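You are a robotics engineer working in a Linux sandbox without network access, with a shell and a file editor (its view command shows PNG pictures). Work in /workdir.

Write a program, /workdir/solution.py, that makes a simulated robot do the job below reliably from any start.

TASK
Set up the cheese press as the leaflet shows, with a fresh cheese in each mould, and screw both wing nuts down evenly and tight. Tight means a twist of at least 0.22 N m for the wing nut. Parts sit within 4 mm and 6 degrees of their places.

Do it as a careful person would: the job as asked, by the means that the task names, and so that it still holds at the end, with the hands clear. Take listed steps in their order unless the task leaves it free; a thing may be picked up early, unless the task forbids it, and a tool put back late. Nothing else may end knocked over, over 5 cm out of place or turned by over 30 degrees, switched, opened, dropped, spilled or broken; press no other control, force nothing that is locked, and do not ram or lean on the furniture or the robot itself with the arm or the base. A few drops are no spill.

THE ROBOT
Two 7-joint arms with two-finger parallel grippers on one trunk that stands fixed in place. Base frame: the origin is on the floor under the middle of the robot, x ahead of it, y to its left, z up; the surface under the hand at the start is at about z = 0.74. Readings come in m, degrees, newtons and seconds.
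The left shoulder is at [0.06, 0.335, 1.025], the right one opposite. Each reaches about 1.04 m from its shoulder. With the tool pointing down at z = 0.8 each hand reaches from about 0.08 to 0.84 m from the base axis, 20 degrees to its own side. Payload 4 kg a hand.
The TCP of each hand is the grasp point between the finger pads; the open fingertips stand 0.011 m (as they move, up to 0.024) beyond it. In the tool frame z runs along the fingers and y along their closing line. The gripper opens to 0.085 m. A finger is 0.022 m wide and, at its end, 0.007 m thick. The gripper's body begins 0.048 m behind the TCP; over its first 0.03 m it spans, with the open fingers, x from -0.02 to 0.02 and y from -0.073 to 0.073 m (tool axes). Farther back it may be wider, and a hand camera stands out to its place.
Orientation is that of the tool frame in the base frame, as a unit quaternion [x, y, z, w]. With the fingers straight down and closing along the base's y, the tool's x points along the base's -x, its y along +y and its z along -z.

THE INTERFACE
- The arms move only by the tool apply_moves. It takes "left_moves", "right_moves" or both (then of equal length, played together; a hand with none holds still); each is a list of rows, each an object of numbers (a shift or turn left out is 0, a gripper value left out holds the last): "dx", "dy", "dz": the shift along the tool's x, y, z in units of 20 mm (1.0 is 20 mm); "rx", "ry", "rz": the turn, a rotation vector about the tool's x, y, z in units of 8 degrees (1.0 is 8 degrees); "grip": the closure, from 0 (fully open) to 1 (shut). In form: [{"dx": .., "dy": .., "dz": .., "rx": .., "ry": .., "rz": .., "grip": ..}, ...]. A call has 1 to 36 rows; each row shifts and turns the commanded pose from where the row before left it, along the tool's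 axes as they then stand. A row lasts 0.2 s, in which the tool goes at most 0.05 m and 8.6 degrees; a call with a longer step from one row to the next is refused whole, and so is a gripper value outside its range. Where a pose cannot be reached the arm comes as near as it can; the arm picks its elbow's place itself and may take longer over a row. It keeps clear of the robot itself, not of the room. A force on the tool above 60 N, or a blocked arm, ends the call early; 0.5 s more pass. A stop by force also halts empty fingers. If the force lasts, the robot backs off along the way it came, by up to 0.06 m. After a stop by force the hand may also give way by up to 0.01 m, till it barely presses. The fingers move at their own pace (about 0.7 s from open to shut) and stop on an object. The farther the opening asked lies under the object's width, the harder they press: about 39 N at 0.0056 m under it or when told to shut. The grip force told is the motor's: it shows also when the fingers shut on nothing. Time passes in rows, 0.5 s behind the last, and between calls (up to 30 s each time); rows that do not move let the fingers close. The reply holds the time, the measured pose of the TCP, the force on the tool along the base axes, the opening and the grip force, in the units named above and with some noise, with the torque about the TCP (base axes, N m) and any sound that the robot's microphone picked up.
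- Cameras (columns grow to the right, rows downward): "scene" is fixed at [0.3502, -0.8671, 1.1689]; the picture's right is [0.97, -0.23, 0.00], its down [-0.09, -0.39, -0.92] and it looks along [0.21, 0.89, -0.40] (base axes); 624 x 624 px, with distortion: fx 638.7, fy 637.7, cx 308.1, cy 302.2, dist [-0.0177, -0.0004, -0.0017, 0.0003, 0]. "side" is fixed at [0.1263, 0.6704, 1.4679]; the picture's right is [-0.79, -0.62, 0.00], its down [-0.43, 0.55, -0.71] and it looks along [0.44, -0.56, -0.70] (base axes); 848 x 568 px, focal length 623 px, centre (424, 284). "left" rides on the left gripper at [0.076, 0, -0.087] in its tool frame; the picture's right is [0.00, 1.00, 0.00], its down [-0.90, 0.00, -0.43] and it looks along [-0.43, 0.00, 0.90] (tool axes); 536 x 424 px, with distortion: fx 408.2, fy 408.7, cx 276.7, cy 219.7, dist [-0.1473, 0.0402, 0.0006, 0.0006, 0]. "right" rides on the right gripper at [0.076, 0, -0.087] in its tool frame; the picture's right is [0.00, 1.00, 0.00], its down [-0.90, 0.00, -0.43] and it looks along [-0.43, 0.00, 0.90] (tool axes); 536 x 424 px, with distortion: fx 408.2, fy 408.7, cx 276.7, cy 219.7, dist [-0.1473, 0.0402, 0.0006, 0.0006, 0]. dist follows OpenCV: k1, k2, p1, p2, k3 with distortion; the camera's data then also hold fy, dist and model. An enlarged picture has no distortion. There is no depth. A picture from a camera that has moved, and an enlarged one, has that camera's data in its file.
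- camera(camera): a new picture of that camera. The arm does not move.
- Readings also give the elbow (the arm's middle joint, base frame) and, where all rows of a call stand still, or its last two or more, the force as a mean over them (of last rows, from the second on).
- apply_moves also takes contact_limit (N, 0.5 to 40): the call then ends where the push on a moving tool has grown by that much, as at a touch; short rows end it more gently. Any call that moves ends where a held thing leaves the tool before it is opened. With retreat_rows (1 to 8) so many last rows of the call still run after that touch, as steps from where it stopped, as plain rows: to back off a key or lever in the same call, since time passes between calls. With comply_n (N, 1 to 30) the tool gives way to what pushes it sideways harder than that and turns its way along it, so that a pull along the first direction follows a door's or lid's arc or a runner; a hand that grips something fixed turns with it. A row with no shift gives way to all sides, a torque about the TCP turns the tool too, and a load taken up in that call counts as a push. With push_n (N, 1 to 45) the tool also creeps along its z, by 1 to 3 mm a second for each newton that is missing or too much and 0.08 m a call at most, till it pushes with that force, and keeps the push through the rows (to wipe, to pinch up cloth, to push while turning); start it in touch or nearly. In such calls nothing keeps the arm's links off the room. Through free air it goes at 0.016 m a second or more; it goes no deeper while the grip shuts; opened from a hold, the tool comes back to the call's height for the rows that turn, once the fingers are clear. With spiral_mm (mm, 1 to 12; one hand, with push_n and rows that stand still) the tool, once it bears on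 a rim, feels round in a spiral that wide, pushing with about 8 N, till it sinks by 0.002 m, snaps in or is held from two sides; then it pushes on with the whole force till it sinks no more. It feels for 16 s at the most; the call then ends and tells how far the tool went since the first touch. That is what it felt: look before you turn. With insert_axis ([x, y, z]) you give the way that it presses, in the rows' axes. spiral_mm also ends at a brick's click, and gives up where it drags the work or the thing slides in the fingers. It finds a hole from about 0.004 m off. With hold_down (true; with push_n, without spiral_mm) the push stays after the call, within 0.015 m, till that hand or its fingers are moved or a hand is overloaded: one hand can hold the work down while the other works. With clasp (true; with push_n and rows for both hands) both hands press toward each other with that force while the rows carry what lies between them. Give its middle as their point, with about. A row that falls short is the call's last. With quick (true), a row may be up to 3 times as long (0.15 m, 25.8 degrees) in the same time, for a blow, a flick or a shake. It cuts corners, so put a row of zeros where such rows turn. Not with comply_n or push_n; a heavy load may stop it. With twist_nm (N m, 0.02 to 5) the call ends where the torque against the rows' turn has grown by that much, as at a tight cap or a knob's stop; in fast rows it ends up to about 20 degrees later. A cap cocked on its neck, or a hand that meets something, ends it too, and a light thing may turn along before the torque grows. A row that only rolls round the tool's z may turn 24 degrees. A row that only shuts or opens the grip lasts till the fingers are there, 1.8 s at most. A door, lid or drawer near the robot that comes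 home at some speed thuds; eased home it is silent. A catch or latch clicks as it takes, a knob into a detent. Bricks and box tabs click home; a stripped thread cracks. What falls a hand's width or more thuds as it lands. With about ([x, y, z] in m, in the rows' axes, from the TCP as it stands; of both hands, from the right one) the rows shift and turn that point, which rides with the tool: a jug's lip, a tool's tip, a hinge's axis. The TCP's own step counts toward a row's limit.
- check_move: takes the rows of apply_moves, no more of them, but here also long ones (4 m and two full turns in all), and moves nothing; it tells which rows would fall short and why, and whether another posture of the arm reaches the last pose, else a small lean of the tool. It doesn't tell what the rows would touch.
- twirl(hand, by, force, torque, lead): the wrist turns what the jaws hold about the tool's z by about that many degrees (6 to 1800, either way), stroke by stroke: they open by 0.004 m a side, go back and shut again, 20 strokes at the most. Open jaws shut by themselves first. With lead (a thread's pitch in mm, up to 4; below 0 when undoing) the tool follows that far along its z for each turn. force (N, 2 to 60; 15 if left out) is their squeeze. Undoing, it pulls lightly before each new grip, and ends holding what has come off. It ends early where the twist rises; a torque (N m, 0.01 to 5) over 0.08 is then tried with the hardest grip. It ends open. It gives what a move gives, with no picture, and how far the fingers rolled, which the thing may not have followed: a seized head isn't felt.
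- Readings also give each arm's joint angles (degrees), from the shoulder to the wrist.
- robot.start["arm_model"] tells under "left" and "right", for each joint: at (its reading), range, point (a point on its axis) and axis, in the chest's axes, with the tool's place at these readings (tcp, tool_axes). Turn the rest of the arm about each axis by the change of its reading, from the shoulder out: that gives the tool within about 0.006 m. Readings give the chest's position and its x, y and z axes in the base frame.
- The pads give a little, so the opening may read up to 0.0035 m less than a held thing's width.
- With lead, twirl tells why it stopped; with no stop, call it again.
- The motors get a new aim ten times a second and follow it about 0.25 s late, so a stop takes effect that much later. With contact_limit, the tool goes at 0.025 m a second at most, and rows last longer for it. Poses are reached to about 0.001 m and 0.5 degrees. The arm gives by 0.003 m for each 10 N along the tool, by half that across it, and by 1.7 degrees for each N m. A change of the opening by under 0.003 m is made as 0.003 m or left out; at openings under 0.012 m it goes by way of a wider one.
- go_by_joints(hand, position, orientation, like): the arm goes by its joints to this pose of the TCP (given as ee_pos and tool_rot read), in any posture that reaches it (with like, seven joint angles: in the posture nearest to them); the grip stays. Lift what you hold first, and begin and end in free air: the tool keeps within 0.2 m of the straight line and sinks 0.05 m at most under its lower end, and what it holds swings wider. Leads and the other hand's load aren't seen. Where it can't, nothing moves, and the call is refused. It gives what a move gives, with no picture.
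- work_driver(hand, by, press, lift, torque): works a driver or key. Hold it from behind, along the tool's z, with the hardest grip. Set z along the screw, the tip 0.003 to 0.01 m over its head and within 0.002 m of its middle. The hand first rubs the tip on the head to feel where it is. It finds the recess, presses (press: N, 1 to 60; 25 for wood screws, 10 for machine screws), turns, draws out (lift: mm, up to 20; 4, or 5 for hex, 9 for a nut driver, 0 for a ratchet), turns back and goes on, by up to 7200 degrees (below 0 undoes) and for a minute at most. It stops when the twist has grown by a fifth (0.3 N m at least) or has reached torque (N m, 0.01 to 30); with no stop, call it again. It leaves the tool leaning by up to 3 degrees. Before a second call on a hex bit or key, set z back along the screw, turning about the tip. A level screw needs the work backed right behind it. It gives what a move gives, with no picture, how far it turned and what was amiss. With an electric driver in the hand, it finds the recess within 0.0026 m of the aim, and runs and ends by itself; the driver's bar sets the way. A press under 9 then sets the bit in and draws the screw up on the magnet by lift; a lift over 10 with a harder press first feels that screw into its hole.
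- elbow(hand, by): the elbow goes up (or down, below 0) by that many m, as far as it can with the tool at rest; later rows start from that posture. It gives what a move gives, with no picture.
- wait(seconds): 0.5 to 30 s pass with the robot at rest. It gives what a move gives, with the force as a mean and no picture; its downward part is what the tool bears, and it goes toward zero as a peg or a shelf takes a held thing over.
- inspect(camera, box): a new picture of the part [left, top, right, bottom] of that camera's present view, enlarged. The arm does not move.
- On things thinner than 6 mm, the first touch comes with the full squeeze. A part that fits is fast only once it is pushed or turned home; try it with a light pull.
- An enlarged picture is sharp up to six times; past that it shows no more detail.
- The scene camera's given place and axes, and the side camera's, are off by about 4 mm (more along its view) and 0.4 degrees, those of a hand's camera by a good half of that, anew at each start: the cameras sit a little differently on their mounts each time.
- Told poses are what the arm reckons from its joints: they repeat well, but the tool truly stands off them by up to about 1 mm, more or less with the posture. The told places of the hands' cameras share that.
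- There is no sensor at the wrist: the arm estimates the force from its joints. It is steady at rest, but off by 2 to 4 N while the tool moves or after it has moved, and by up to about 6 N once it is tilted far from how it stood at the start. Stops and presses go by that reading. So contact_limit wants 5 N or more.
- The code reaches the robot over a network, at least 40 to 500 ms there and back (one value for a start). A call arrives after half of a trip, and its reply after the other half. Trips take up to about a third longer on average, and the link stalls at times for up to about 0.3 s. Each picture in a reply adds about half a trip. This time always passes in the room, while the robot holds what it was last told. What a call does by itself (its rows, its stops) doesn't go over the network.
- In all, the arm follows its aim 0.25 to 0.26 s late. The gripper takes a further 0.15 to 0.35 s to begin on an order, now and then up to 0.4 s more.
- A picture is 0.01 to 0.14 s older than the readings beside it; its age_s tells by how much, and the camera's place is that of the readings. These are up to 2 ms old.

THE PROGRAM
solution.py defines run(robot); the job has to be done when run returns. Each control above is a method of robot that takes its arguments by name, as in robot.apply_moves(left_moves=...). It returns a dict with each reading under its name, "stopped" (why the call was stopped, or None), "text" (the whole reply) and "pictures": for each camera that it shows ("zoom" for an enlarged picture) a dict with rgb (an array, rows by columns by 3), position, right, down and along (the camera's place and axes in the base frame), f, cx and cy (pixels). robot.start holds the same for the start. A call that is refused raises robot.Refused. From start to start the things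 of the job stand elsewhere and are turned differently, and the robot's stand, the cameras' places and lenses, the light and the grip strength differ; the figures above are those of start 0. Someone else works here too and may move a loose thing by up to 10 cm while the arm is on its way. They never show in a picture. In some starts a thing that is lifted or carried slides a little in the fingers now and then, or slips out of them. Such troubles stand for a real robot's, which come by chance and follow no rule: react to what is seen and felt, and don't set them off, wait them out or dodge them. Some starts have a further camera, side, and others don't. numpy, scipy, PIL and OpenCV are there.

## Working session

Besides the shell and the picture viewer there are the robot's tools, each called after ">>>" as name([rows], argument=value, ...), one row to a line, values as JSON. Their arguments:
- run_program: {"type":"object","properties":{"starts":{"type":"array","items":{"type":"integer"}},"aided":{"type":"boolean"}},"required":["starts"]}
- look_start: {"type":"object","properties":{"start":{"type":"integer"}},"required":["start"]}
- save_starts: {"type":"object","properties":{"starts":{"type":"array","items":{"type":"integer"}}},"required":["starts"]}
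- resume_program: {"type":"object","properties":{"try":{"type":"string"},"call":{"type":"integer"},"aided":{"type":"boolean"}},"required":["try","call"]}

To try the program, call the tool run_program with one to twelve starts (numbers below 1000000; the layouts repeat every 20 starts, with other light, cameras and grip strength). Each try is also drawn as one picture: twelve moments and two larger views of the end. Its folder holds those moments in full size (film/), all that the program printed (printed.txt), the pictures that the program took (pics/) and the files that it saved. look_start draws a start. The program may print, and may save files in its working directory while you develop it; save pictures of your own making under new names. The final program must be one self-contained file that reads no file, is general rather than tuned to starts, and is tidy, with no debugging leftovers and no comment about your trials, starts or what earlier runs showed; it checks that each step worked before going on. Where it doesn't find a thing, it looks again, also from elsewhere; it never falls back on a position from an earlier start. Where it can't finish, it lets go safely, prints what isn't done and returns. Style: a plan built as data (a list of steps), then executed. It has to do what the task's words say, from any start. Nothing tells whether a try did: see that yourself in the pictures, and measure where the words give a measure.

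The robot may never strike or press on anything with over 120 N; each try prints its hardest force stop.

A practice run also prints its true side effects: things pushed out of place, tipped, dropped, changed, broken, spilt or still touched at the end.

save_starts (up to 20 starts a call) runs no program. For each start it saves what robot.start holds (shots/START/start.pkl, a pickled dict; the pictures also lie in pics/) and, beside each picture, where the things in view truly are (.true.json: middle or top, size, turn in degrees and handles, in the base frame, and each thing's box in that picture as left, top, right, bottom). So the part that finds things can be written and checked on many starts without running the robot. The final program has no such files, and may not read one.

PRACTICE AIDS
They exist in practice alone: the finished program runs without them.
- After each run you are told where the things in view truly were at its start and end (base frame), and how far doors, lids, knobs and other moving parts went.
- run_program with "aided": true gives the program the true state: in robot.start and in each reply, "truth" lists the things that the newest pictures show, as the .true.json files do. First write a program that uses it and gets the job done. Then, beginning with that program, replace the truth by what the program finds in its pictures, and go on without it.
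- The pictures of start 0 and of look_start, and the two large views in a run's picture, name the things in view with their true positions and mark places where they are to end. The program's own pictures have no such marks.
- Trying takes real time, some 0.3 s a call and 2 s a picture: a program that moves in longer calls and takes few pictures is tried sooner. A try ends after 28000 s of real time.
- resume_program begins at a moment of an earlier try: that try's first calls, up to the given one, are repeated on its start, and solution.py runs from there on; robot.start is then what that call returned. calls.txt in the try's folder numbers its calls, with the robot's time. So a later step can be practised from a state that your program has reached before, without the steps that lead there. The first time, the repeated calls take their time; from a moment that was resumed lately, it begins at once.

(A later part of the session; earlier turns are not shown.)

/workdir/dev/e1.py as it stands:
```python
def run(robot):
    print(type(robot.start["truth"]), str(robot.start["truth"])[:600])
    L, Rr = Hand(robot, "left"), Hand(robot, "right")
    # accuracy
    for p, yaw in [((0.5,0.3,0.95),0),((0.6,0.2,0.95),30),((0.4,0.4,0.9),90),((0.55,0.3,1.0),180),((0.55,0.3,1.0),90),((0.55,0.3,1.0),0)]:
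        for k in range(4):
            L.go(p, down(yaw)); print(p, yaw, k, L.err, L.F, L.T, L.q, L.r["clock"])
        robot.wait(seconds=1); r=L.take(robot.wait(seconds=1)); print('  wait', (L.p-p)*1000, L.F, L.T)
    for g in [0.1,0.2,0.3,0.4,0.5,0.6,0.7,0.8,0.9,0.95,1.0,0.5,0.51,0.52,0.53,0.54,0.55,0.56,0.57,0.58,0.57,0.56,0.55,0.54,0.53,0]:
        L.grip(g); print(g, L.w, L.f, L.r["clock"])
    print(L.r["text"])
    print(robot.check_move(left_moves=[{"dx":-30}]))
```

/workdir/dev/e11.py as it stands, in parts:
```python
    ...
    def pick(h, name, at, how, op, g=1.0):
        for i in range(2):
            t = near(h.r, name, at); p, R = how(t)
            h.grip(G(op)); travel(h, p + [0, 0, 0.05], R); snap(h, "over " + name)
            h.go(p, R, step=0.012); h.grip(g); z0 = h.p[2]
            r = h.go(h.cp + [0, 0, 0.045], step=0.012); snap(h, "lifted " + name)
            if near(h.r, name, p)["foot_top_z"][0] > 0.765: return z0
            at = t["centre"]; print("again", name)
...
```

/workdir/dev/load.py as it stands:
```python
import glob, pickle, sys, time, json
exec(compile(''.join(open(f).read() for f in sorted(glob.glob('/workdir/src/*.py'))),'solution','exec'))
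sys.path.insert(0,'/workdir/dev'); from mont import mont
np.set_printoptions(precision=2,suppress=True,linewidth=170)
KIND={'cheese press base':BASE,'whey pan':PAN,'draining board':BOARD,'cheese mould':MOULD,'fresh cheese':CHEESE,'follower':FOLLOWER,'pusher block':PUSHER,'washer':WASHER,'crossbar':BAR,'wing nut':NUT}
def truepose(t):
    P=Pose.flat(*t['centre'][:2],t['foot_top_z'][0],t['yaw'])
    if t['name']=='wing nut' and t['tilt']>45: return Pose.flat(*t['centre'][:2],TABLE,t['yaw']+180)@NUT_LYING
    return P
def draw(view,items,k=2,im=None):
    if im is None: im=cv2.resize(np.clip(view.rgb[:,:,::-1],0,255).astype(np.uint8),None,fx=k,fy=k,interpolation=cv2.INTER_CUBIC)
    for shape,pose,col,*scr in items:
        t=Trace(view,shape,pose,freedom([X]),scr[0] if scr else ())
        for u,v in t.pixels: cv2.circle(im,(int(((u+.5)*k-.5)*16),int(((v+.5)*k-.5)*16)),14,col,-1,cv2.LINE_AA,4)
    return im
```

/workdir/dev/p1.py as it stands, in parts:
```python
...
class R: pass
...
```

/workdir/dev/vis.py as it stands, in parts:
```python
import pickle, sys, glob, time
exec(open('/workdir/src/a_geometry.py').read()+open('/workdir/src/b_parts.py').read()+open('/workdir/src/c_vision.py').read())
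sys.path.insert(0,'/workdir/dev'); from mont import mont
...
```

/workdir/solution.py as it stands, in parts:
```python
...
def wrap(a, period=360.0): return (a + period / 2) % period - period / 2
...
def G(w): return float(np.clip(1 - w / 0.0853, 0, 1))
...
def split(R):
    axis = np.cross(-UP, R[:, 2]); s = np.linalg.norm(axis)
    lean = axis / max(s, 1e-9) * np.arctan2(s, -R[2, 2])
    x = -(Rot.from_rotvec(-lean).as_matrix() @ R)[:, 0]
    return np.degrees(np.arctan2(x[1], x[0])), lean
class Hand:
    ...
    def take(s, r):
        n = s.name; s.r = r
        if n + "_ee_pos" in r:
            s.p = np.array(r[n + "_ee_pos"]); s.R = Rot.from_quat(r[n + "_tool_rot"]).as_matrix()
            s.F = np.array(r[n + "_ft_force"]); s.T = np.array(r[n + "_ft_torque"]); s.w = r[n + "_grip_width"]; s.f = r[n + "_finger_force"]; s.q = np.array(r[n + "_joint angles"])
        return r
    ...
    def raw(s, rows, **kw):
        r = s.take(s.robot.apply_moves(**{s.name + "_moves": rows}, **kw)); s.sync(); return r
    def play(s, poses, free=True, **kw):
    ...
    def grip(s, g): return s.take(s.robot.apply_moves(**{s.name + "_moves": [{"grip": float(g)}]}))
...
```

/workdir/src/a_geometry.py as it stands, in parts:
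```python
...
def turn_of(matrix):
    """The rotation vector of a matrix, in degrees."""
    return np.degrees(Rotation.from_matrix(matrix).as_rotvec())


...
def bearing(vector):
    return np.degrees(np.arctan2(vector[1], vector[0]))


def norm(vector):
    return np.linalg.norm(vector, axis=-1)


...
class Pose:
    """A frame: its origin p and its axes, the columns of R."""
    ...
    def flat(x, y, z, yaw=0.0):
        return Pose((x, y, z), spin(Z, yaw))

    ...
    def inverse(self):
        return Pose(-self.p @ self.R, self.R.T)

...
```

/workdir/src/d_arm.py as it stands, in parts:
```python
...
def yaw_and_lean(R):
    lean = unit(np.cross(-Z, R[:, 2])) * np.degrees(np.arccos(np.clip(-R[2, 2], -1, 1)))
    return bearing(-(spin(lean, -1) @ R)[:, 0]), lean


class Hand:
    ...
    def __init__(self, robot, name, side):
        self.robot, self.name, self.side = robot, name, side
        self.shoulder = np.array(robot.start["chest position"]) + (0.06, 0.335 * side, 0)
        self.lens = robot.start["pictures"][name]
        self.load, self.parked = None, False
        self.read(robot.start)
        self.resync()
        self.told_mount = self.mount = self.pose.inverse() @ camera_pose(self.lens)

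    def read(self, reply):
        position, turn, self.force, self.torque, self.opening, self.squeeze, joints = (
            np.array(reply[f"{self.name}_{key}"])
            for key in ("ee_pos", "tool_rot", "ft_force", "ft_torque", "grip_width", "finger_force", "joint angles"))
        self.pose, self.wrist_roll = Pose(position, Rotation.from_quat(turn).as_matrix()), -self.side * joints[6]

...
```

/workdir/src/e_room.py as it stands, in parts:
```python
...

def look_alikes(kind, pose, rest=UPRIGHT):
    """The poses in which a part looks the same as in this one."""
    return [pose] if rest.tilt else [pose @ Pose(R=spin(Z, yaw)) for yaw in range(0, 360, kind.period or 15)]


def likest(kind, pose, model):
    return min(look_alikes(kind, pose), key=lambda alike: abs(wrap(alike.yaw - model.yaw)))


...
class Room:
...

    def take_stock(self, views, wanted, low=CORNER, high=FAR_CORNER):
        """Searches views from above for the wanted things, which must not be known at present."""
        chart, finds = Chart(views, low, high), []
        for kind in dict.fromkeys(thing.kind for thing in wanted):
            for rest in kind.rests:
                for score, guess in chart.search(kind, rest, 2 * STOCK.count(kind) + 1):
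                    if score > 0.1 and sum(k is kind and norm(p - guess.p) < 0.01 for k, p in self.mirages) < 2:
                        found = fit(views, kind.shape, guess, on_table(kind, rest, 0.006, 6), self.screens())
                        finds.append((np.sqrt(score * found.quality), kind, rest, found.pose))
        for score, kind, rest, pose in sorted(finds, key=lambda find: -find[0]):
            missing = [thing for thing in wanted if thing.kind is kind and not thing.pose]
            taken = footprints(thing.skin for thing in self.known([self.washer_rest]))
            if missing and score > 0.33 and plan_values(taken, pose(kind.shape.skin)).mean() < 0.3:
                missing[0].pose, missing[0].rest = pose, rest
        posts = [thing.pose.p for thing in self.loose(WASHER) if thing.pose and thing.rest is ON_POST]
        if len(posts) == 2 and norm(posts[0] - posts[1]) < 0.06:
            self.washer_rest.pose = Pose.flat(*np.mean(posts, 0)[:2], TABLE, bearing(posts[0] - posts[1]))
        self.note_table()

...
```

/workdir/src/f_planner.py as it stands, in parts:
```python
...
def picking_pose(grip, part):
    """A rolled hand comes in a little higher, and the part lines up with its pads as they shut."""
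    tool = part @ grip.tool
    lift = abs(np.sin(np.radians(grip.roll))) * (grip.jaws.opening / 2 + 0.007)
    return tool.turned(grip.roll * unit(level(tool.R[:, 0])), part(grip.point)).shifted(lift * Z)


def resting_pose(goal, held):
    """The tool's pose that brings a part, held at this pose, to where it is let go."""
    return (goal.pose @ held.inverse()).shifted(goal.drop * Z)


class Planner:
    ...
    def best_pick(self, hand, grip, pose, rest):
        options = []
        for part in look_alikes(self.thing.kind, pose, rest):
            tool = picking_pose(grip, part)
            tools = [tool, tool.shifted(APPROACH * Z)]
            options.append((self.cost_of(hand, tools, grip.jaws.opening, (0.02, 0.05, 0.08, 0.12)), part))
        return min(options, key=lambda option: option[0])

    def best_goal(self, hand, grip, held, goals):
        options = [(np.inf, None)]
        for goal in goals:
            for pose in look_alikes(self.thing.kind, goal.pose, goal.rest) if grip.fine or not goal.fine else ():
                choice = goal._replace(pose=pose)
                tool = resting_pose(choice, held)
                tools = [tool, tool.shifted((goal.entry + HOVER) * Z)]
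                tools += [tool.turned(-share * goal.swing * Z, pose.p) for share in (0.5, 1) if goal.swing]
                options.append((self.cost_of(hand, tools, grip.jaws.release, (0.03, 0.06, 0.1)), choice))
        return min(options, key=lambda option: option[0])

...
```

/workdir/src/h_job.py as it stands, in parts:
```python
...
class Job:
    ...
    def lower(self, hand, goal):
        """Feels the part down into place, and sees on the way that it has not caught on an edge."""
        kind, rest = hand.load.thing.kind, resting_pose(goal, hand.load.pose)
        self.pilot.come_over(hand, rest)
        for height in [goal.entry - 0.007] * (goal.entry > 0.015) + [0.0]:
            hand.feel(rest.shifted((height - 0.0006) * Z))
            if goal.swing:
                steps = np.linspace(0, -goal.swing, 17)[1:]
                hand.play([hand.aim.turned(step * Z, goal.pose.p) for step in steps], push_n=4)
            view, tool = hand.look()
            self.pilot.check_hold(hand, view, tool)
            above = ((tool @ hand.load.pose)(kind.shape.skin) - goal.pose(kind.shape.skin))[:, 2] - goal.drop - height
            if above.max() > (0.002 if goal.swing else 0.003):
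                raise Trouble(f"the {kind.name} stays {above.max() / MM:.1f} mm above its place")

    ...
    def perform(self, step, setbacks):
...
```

```bash
cd /workdir && cat > dev/sub.py <<'EOF'
def sub(path, old, new, count=1):
    path='/workdir/src/'+{'a':'a_geometry','b':'b_parts','c':'c_vision','d':'d_arm','e':'e_room','f':'f_planner','g':'g_pilot','h':'h_job'}[path]+'.py'
    s=open(path).read(); assert s.count(old)>=1, (path, old); assert count!=1 or s.count(old)==1, ('many',old); open(path,'w').write(s.replace(old,new))
EOF
python - <<'EOF'
exec(open('/workdir/dev/sub.py').read())
sub('f','''            for pose in look_alikes(self.thing.kind, goal.pose, goal.rest) if grip.fine or not goal.fine else ():
''','''            period = 0 if goal.swing else self.thing.kind.period
            for pose in look_alikes(period, goal.pose, goal.rest) if grip.fine or not goal.fine else ():
''')
sub('f','look_alikes(self.thing.kind, pose, rest)','look_alikes(self.thing.kind.period, pose, rest)')
sub('e','def look_alikes(kind, pose, rest=UPRIGHT):','def look_alikes(period, pose, rest=UPRIGHT):')
sub('e','range(0, 360, kind.period or 15)','range(0, 360, period or 15)')
sub('e','min(look_alikes(kind, pose),','min(look_alikes(kind.period, pose),')
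EOF
cat > dev/pick.py <<'EOF'
import pickle as _pk, io as _io
def _dumps(obj, G, extra={}):
    ids={id(v):('g',k) for k,v in G.items() if not k.startswith('_') and (isinstance(v,type) or type(v).__name__ in('Kind','Pose')) and (k.isupper() or isinstance(v,type))}
    ids.update({id(v.shape):('s',k) for k,v in G.items() if type(v).__name__=='Kind' and k.isupper()}); ids.update({id(v):('x',k) for k,v in extra.items()})
    class P(_pk.Pickler):
        def persistent_id(s,o): return ids.get(id(o))
    f=_io.BytesIO(); P(f).dump(obj); return f.getvalue()
def _loads(data, G, extra={}):
    class U(_pk.Unpickler):
        def persistent_load(s,p): return G[p[1]] if p[0]=='g' else G[p[1]].shape if p[0]=='s' else extra.get(p[1])
    return U(_io.BytesIO(data)).load()
EOF
cat > dev/footer.py <<'EOF'


# ================= development footer =================
import sys as _sys, time as _time, traceback as _tb, os as _os
_NAME={BASE:'cheese press base',PAN:'whey pan',BOARD:'draining board',MOULD:'cheese mould',CHEESE:'fresh cheese',FOLLOWER:'follower',PUSHER:'pusher block',WASHER:'washer',BAR:'crossbar',NUT:'wing nut',ROD_END:'cheese press base'}
class _D: calls=0; truth=[]; clock=0; log=None; fits=None; pic=None
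def _say(*a): print(_D.calls,'%.0fs'%_D.clock,*a,file=_D.log,flush=True)
def _f(v,k=1000,n=1): return '('+' '.join('%.*f'%(n,x*k) for x in np.atleast_1d(v))+')'
class _Robot:
    def __init__(s,r): s.r,s.start,s.Refused=r,r.start,r.Refused
    def __getattr__(s,name):
        def call(**kw):
            _D.calls+=1
            try: r=getattr(s.r,name)(**kw)
            except s.Refused as e: _say('REFUSED',e); raise
            _D.clock=r.get('clock',_D.clock)
            if 'truth' in r: _D.truth=r['truth']
            if r.get('pictures') and name!='apply_moves': k,p=list(r['pictures'].items())[0]; _D.pic=(_D.calls,k,{a:b for a,b in p.items() if a!='rgb'})
            if r.get('stopped'):
                h='left' if 'left_moves' in kw else 'right'; _say('   stop',r['stopped'][:95].replace('the force on the tool changed by as much as was asked','CONTACT').split(';')[0],'F',r[h+'_ft_force'],'Tz',r[h+'_ft_torque'][2])
            for k in r:
                if any(w in k for w in('sound','hear','micro')): _say('   SOUND',k,r[k])
            return r
        return call
def _err(kind,pose):
    T=[t for t in _D.truth if t['name']==_NAME.get(kind)]
    if not T: return '',None
    if kind is ROD_END:
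        t=T[0]; c=min((Pose.flat(*t['centre'][:2],TABLE,t['yaw'])(np.array([s*ROD,0,ROD_TOP])) for s in(-1,1)),key=lambda c:norm(c-pose.p)); return 'err'+_f(pose.p-c),t
    c=pose(kind.shape.bounds.mean(0)); t=min(T,key=lambda t:norm(c-t['centre'])); yaw=bearing(pose.R[:,2])+90 if pose.tilt>60 else pose.yaw
    return 'err'+_f(c-t['centre'])+(' dyaw %.1f'%wrap(yaw-t['yaw'],180) if kind.period else '')+' tilt %.1f/%d'%(pose.tilt,t['tilt']),t
_fit=fit
def fit(views,shape,guess,free,screens=()):
    F=_fit(views,shape,guess,free,screens); who=_sys._getframe(1).f_code.co_name; kind=[k for k in _NAME if k.shape is shape]
    if who!='take_stock':
        e,t=_err(kind[0],F.pose) if kind else ('',None)
        _say('  ',who,kind[0].name if kind else 'pads','q %.2f seen %.2f doubt %.2f dist %.0f'%(F.quality,F.seen,F.doubt*1000,norm(views[0].camera.p-guess.p)*1000),'moved',_f(F.pose.p-guess.p),_f(turn_of(F.pose.R@guess.R.T),1),e)
        _pk.dump(_dumps(dict(who=who,pic=_D.pic,camera=views[0].camera,vscreens=views[0].screens,shape=shape,guess=guess,free=free,screens=list(screens),fit=F,truth=t),globals()),_D.fits); _D.fits.flush()
    return F
def _wrap(cls,name,before=None,after=None):
    f=getattr(cls,name)
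    def g(s,*a,**k):
        if before: before(s,*a,**k)
        r=f(s,*a,**k)
        if after: after(s,r,*a,**k)
        return r
    setattr(cls,name,g)
def _tool(t): y,l=yaw_and_lean(t.R); return '%s yaw %.0f lean %.0f'%(_f(t.p,1000,0),y,norm(l))
_wrap(Job,'pick_up',lambda s,c:_say(' pick',c.thing.kind.name,c.hand.name,'cost %.1f'%c.cost,_tool(picking_pose(c.grip,c.pick)),'->',_tool(resting_pose(c.goal,c.grip.tool.inverse())),'fine' if c.goal.fine else 'table'),lambda s,r,c:_say('   held' if r else '   replan',c.hand.opening,c.hand.squeeze))
_wrap(Hand,'feel',None,lambda s,r,g,*a:_say('   feel off',_f(s.pose.p-g.p),'rot',_f(turn_of(s.pose.R@g.R.T),1),'F',s.force))
_wrap(Job,'stroke',None,lambda s,r,nut,*a:_say(' stroke y %.0f'%(nut.pose.p[1]*1000),_f(a,1),'z %.2f'%(nut.pose.p[2]*1000),'twist %.2f'%r,_err(NUT,nut.pose)[0]))
_wrap(Job,'recover',lambda s,t:_say('TROUBLE',type(t).__name__,t))
_wrap(Room,'take_stock',None,lambda s,r,views,wanted,*a:_say(' stock',*['%s:%s'%(t.kind.name[:6],_err(t.kind,t.pose)[0][3:].split(')')[0]+')' if t.pose else 'NONE') for t in wanted]))
def _save(job,r,step,*a):
    if step in PLAN:
        i=PLAN.index(step); _say('DONE',i,step.words,'cpu %.0f'%_time.process_time()); open('state_%d.pkl'%_D.calls,'wb').write(_dumps((i+1,job),globals(),{'robot':job.hands[0].robot}))
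        if i>=_STOP: raise _Stop
class _Stop(Exception): pass
_wrap(Job,'perform',None,_save)
_run=run
def run(robot):
    global Job,PLAN
    np.set_printoptions(precision=1,suppress=True); _D.log=open('log.txt','w'); _D.fits=open('fits.pkl','wb'); robot=_Robot(robot)
    try:
        if _RESUME:
            first,job=_loads(_RESUME[1],globals(),{'robot':robot}); _D.calls=_RESUME[0]; setbacks=(Trouble,robot.Refused)
            for step in PLAN[first:]: job.perform(step,setbacks)
        else: _run(robot)
    except _Stop: pass
    except Exception: _say(_tb.format_exc()); print(_tb.format_exc()[-900:])
EOF
cat > dev/build.py <<'EOF'
import sys, glob
src=''.join(open(f).read() for f in sorted(glob.glob('/workdir/src/*.py')))
a=dict(x.split('=') for x in sys.argv[1:] if '=' in x)
if 'final' not in sys.argv:
    resume='None'
    if 'resume' in a:
        run,call=a['resume'].split(':'); import base64,zlib
        resume='(%s,__import__("zlib").decompress(__import__("base64").b64decode(%r)))'%(call,base64.b64encode(zlib.compress(open(f'/workdir/runs/{run}/state_{call}.pkl','rb').read())))
    src+='\n'+open('/workdir/dev/pick.py').read()+open('/workdir/dev/footer.py').read()+'_STOP=%s\n_RESUME=%s\n'%(a.get('stop',99),resume)
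    if 'extra' in a: src+=open(a['extra']).read()
compile(src,'s','exec'); open('/workdir/solution.py','w').write(src)
EOF
OMP_NUM_THREADS=1 python dev/p1.py 7 18; python dev/build.py stop=4
```

```text
7 14s panL:0.3 boaL:0.2 mouL:0.4/10 mouL:0.0 cheL:0.7/10 cheL:0.3 folL:0.5/10 folL:0.0 pusR:0.9/10 pusL:1.0/10 croR~:1.6/6 croL:1.1 wasR:0.9/10 wasL:1.2/10 nutR~:1.1/50[3s] nutR:1.2/20 nutR~:0.6 nutL~:1.2/50 nutL:0.1
18 12s panL:0.3 boaL:0.7 mouL:0.4/10 mouL:0.0 cheL:0.7/10 cheL:0.3 folL:0.5/10 folL:0.0 pusR:0.9/20 pusR:1.0/20 croR~:1.0/6 croL:1.4 wasR:1.3/20 wasR:1.9/20 nutR~:0.9/50 nutR:1.6/20[3s] nutR~:0.6 nutL~:1.0/50 nutL:0.2
```

>>> run_program(starts=[16], aided=true)

```text
start 16: the program ran to its end; ended at 103 s after 40 calls; force stops 0; side effects: cp pan is still touched; picture: runs/021_start16/film.png
truly, at the start (base frame, m): cheese press base middle [0.519, 0.002, 0.819], turned -95.0 degrees; whey pan middle [0.359, 0.103, 0.75], turned -89.0 degrees; draining board middle [0.37, -0.09, 0.758], turned -90.0 degrees; cheese mould middle [0.318, 0.291, 0.765], turned -81.0 degrees; fresh cheese middle [0.47, 0.414, 0.762], turned -119.0 degrees; follower middle [0.614, 0.239, 0.755], turned -121.0 degrees; pusher block middle [0.447, -0.229, 0.755], turned -144.0 degrees; washer middle [0.547, -0.22, 0.759], turned -67.0 degrees; cheese mould middle [0.366, 0.379, 0.765], turned 105.0 degrees; fresh cheese middle [0.41, 0.269, 0.762], turned -101.0 degrees; follower middle [0.589, 0.354, 0.755], turned -21.0 degrees; pusher block middle [0.459, -0.386, 0.755], turned -151.0 degrees; washer middle [0.566, -0.266, 0.759], turned -67.0 degrees; crossbar middle [0.658, -0.305, 0.75], turned 88.0 degrees; wing nut middle [0.379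, -0.456, 0.749], turned -125.0 degrees; wing nut middle [0.682, -0.125, 0.749], turned -51.0 degrees
truly, at the end (base frame, m): cheese press base middle [0.519, 0.002, 0.819], turned -95.0 degrees; whey pan middle [0.39, 0.144, 0.785], turned -90.0 degrees; draining board middle [0.37, -0.09, 0.758], turned -90.0 degrees; cheese mould middle [0.318, 0.291, 0.765], turned -81.0 degrees; fresh cheese middle [0.47, 0.414, 0.762], turned -119.0 degrees; follower middle [0.614, 0.239, 0.755], turned -121.0 degrees; pusher block middle [0.447, -0.229, 0.755], turned -144.0 degrees; washer middle [0.547, -0.22, 0.759], turned -67.0 degrees; cheese mould middle [0.366, 0.379, 0.765], turned 105.0 degrees; fresh cheese middle [0.41, 0.269, 0.762], turned -101.0 degrees; follower middle [0.589, 0.354, 0.755], turned -21.0 degrees; pusher block middle [0.459, -0.386, 0.755], turned -151.0 degrees; washer middle [0.566, -0.266, 0.759], turned -67.0 degrees; crossbar middle [0.658, -0.305, 0.75], turned 88.0 degrees; wing nut middle [0.379, -0.456, 0.749], turned -125.0 degrees; wing nut middle [0.682, -0.125, 0.749], turned -51.0 degrees
fit the whey pan: the whey pan is not where it was
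Traceback (most recent call last):
  File "solution.py", line 1766, in run
    else: _run(robot)
          ~~~~^^^^^^^
  File "solution.py", line 1680, in run
    job.perform(step, setbacks)
    ~~~~~~~~~~~^^^^^^^^^^^^^^^^
  File "solution.py", line 1742, in g
    r=f(s,*a,**k)
  File "solution.py", line 1629, in perform
    return step.action(self, *step.details)
           ~~~~~~~~~~~^^^^^^^^^^^^^^^^^^^^^
  File "solution.py", line 1536, in fit_part
    goal = self.line_up(hand, goal, seat)
  File "solution.py", line 1458, in line_up
    for floor in [OVER_PRESS] * deep + [TABLE]:
                 ~~~~~~~~~~~~~^~~~~~
TypeError: can't multiply sequence by non-int of type 'numpy.bool'
```

```bash
cd /workdir && head -30 runs/021_start16/log.txt | cut -c1-330; ls runs/021_start16 runs/021_start16/pics | tr '\n' ' '
```

```text
3 2s    calibrate pads q 0.94 seen 0.60 doubt 0.32 dist 116 moved (3.8 0.1 -3.3) (0.0 0.0 0.0) 
5 4s    calibrate pads q 0.89 seen 1.00 doubt 0.22 dist 116 moved (3.9 0.1 -3.1) (0.0 0.0 0.0) 
8 7s    calibrate pads q 0.95 seen 0.75 doubt 0.24 dist 115 moved (1.3 -0.3 2.5) (0.0 0.0 0.0) 
10 9s    calibrate pads q 0.95 seen 1.00 doubt 0.22 dist 115 moved (1.4 -0.3 2.4) (0.0 0.0 0.0) 
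28 48s  stock base:(-0.0 0.1 0.5) leafle:) crossb:(0.0 0.8 0.0) whey p:(0.3 -0.1 0.0) draini:(0.4 1.7 -0.5) mould:(0.6 -0.5 0.0) cheese:(0.3 -0.9 1.0) follow:(0.3 -0.4 -0.5) pusher:(-0.2 1.9 0.0) washer:(0.3 1.9 0.0) wing n:(-0.1 0.7 0.0) mould:(0.1 -0.2 0.0) cheese:(-0.3 -0.5 1.0) follow:(-0.2 -1.2 -0.5) pusher:(0.3 1.9 0.0) wa
28 48s DONE 0 find the parts cpu 22
28 48s  pick whey pan left cost 0.3 (314 82 771) yaw 91 lean 0 -> (471 -14 797) yaw 85 lean 0 fine
31 79s    locate whey pan q 0.12 seen 0.57 doubt 0.42 dist 198 moved (9.3 8.5 0.0) (0.0 0.0 5.6) err(-21.3 -32.6 0.0) dyaw 5.5 tilt 0.0/0
31 79s TROUBLE Missing the whey pan is not where it was
35 88s  stock whey p:(0.3 -0.1 0.0)
35 88s  pick whey pan left cost 0.3 (345 123 771) yaw 91 lean 0 -> (471 -14 797) yaw 85 lean 0 fine
37 95s    locate whey pan q 0.55 seen 0.57 doubt 0.18 dist 198 moved (-0.6 0.7 0.0) (0.0 0.0 0.0) err(-0.3 0.6 0.0) dyaw -0.4 tilt 0.0/0
38 100s    feel off (0.1 0.2 0.0) rot (0.1 0.1 0.3) F [-0.4  0.5 -2. ]
40 103s    held 0.0027 32.4
40 103s Traceback (most recent call last):
  File "solution.py", line 1766, in run
    else: _run(robot)
          ~~~~^^^^^^^
  File "solution.py", line 1680, in run
    job.perform(step, setbacks)
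    ~~~~~~~~~~~^^^^^^^^^^^^^^^^
  File "solution.py", line 1742, in g
    r=f(s,*a,**k)
  File "solution.py", line 1629, in perform
    return step.action(self, *step.details)
           ~~~~~~~~~~~^^^^^^^^^^^^^^^^^^^^^
  File "solution.py", line 1536, in fit_part
    goal = self.line_up(hand, goal, seat)
  File "solution.py", line 1458, in line_up
    for floor in [OVER_PRESS] * deep + [TABLE]:
runs/021_start16: calls.txt film film.png fits.pkl log.txt pics printed.txt solution.py state_28.pkl  runs/021_start16/pics: 000_left.json 000_left.png 000_right.json 000_right.png 000_scene.json 000_scene.png 000_side.json 000_side.png 003_zoom.json 003_zoom.png 005_zoom.json 005_zoom.png 009_zoom.json 009_zoom.png 011_zoom.json 011_zoom.png 016_left.json 016_left.png 018_left.json 018_left.png 021_left.json 021_left.png 023_left.json 023_left.png 027_right.json 027_right.png 030_right.json 030_right.png 032_right.json 032_right.png 035_right.json 035_right.png 040_left.json 040_left.png 043_left.json 043_left.png 045_left.json 045_left.png 048_left.json 048_left.png 
```

```bash
cd /workdir && python - <<'EOF'
exec(open('/workdir/dev/sub.py').read())
sub('h',"for floor in [OVER_PRESS] * deep + [TABLE]:","for floor in (OVER_PRESS, TABLE) if deep else (TABLE,):")
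sub('h',"for height in [goal.entry - 0.007] * (goal.entry > 0.015) + [0.0]:","for height in (goal.entry - 0.007, 0) if goal.entry > 0.015 else (0,):")
s=open('dev/footer.py').read()
s=s.replace("_D.pic=(_D.calls,k,","_D.n+=1; _D.pic=(_D.n,k,").replace("class _D: calls=0;","class _D: n=-1; calls=0;")
s=s.replace("_say('  ',who,","_say('  ','#%d'%_D.n,who,")
open('dev/footer.py','w').write(s)
EOF
python dev/build.py stop=4
```

```text
(no output)
```

>>> run_program(starts=[16,7], aided=true)

```text
start 16: the program ran to its end; ended at 215 s after 96 calls; force stops 0; side effects: none; picture: runs/022_start16/film.png
truly, at the start (base frame, m): cheese press base middle [0.519, 0.002, 0.819], turned -95.0 degrees; whey pan middle [0.359, 0.103, 0.75], turned -89.0 degrees; draining board middle [0.37, -0.09, 0.758], turned -90.0 degrees; cheese mould middle [0.318, 0.291, 0.765], turned -81.0 degrees; fresh cheese middle [0.47, 0.414, 0.762], turned -119.0 degrees; follower middle [0.614, 0.239, 0.755], turned -121.0 degrees; pusher block middle [0.447, -0.229, 0.755], turned -144.0 degrees; washer middle [0.547, -0.22, 0.759], turned -67.0 degrees; cheese mould middle [0.366, 0.379, 0.765], turned 105.0 degrees; fresh cheese middle [0.41, 0.269, 0.762], turned -101.0 degrees; follower middle [0.589, 0.354, 0.755], turned -21.0 degrees; pusher block middle [0.459, -0.386, 0.755], turned -151.0 degrees; washer middle [0.566, -0.266, 0.759], turned -67.0 degrees; crossbar middle [0.658, -0.305, 0.75], turned 88.0 degrees; wing nut middle [0.379, -0.456, 0.749], turned -125.0 degrees; wing nut middle [0.682, -0.125, 0.749], turned -51.0 degrees
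truly, at the end (base frame, m): cheese press base middle [0.519, 0.002, 0.819], turned -95.0 degrees; whey pan middle [0.518, 0.001, 0.776], turned -95.0 degrees; draining board middle [0.517, 0.002, 0.788], turned -94.0 degrees; cheese mould middle [0.521, 0.048, 0.803], turned -130.0 degrees; fresh cheese middle [0.47, 0.414, 0.762], turned -119.0 degrees; follower middle [0.614, 0.239, 0.755], turned -121.0 degrees; pusher block middle [0.447, -0.229, 0.755], turned -144.0 degrees; washer middle [0.547, -0.22, 0.759], turned -67.0 degrees; cheese mould middle [0.514, -0.044, 0.803], turned 26.0 degrees; fresh cheese middle [0.41, 0.269, 0.762], turned -101.0 degrees; follower middle [0.589, 0.354, 0.755], turned -21.0 degrees; pusher block middle [0.459, -0.386, 0.755], turned -151.0 degrees; washer middle [0.566, -0.266, 0.759], turned -67.0 degrees; crossbar middle [0.658, -0.305, 0.75], turned 88.0 degrees; wing nut middle [0.379, -0.456, 0.749], turned -125.0 degrees; wing nut middle [0.682, -0.125, 0.749], turned -51.0 degrees

start 7: the program ran to its end; ended at 231 s after 112 calls; force stops 3, the hardest at 85 N; side effects: none; picture: runs/022_start7/film.png
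truly, at the start (base frame, m): cheese press base middle [0.694, 0.082, 0.819], turned -86.0 degrees; whey pan middle [0.512, 0.159, 0.75], turned -98.0 degrees; draining board middle [0.499, -0.07, 0.758], turned -80.0 degrees; cheese mould middle [0.439, 0.324, 0.765], turned -93.0 degrees; fresh cheese middle [0.596, 0.322, 0.762], turned -123.0 degrees; follower middle [0.469, 0.421, 0.755], turned 160.0 degrees; pusher block middle [0.493, -0.244, 0.755], turned 177.0 degrees; washer middle [0.595, -0.14, 0.759], turned -90.0 degrees; cheese mould middle [0.476, 0.517, 0.765], turned -149.0 degrees; fresh cheese middle [0.691, 0.311, 0.762], turned -113.0 degrees; follower middle [0.583, 0.428, 0.755], turned 128.0 degrees; pusher block middle [0.66, -0.121, 0.755], turned 10.0 degrees; washer middle [0.595, -0.19, 0.759], turned -90.0 degrees; crossbar middle [0.8, -0.247, 0.75], turned -69.0 degrees; wing nut middle [0.628, -0.341, 0.749], turned -37.0 degrees; wing nut middle [0.603, -0.266, 0.749], turned -164.0 degrees
truly, at the end (base frame, m): cheese press base middle [0.694, 0.082, 0.819], turned -86.0 degrees; whey pan middle [0.695, 0.081, 0.776], turned -86.0 degrees; draining board middle [0.697, 0.082, 0.788], turned -86.0 degrees; cheese mould middle [0.7, 0.036, 0.803], turned -75.0 degrees; fresh cheese middle [0.596, 0.322, 0.762], turned -123.0 degrees; follower middle [0.469, 0.421, 0.755], turned 160.0 degrees; pusher block middle [0.493, -0.244, 0.755], turned 177.0 degrees; washer middle [0.595, -0.14, 0.759], turned -90.0 degrees; cheese mould middle [0.694, 0.128, 0.803], turned -144.0 degrees; fresh cheese middle [0.691, 0.311, 0.762], turned -113.0 degrees; follower middle [0.583, 0.428, 0.755], turned 128.0 degrees; pusher block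 middle [0.66, -0.121, 0.755], turned 10.0 degrees; washer middle [0.595, -0.19, 0.759], turned -90.0 degrees; crossbar middle [0.8, -0.247, 0.75], turned -69.0 degrees; wing nut middle [0.628, -0.341, 0.749], turned -37.0 degrees; wing nut middle [0.603, -0.266, 0.749], turned -164.0 degrees
fit the right mould: the left arm stopped: stopped in row 27 (left hand): the force on the tool passed its limit at 60 N (the readings are from after the stop); the commanded pose is now the measured one
fit the right mould: the left arm stopped: stopped in row 12 (left hand): the force on the tool passed its limit at 85 N (the readings are from after the stop); the commanded pose is now the measured one
fit the right mould: the fingers met something on their way to the mould
fit the right mould: the mould stays 4.1 mm above its place
fit the left mould: the left arm stopped: stopped in row 28 (left hand): the force on the tool passed its limit at 70 N (the readings are from after the stop); the commanded pose is now the measured one
```

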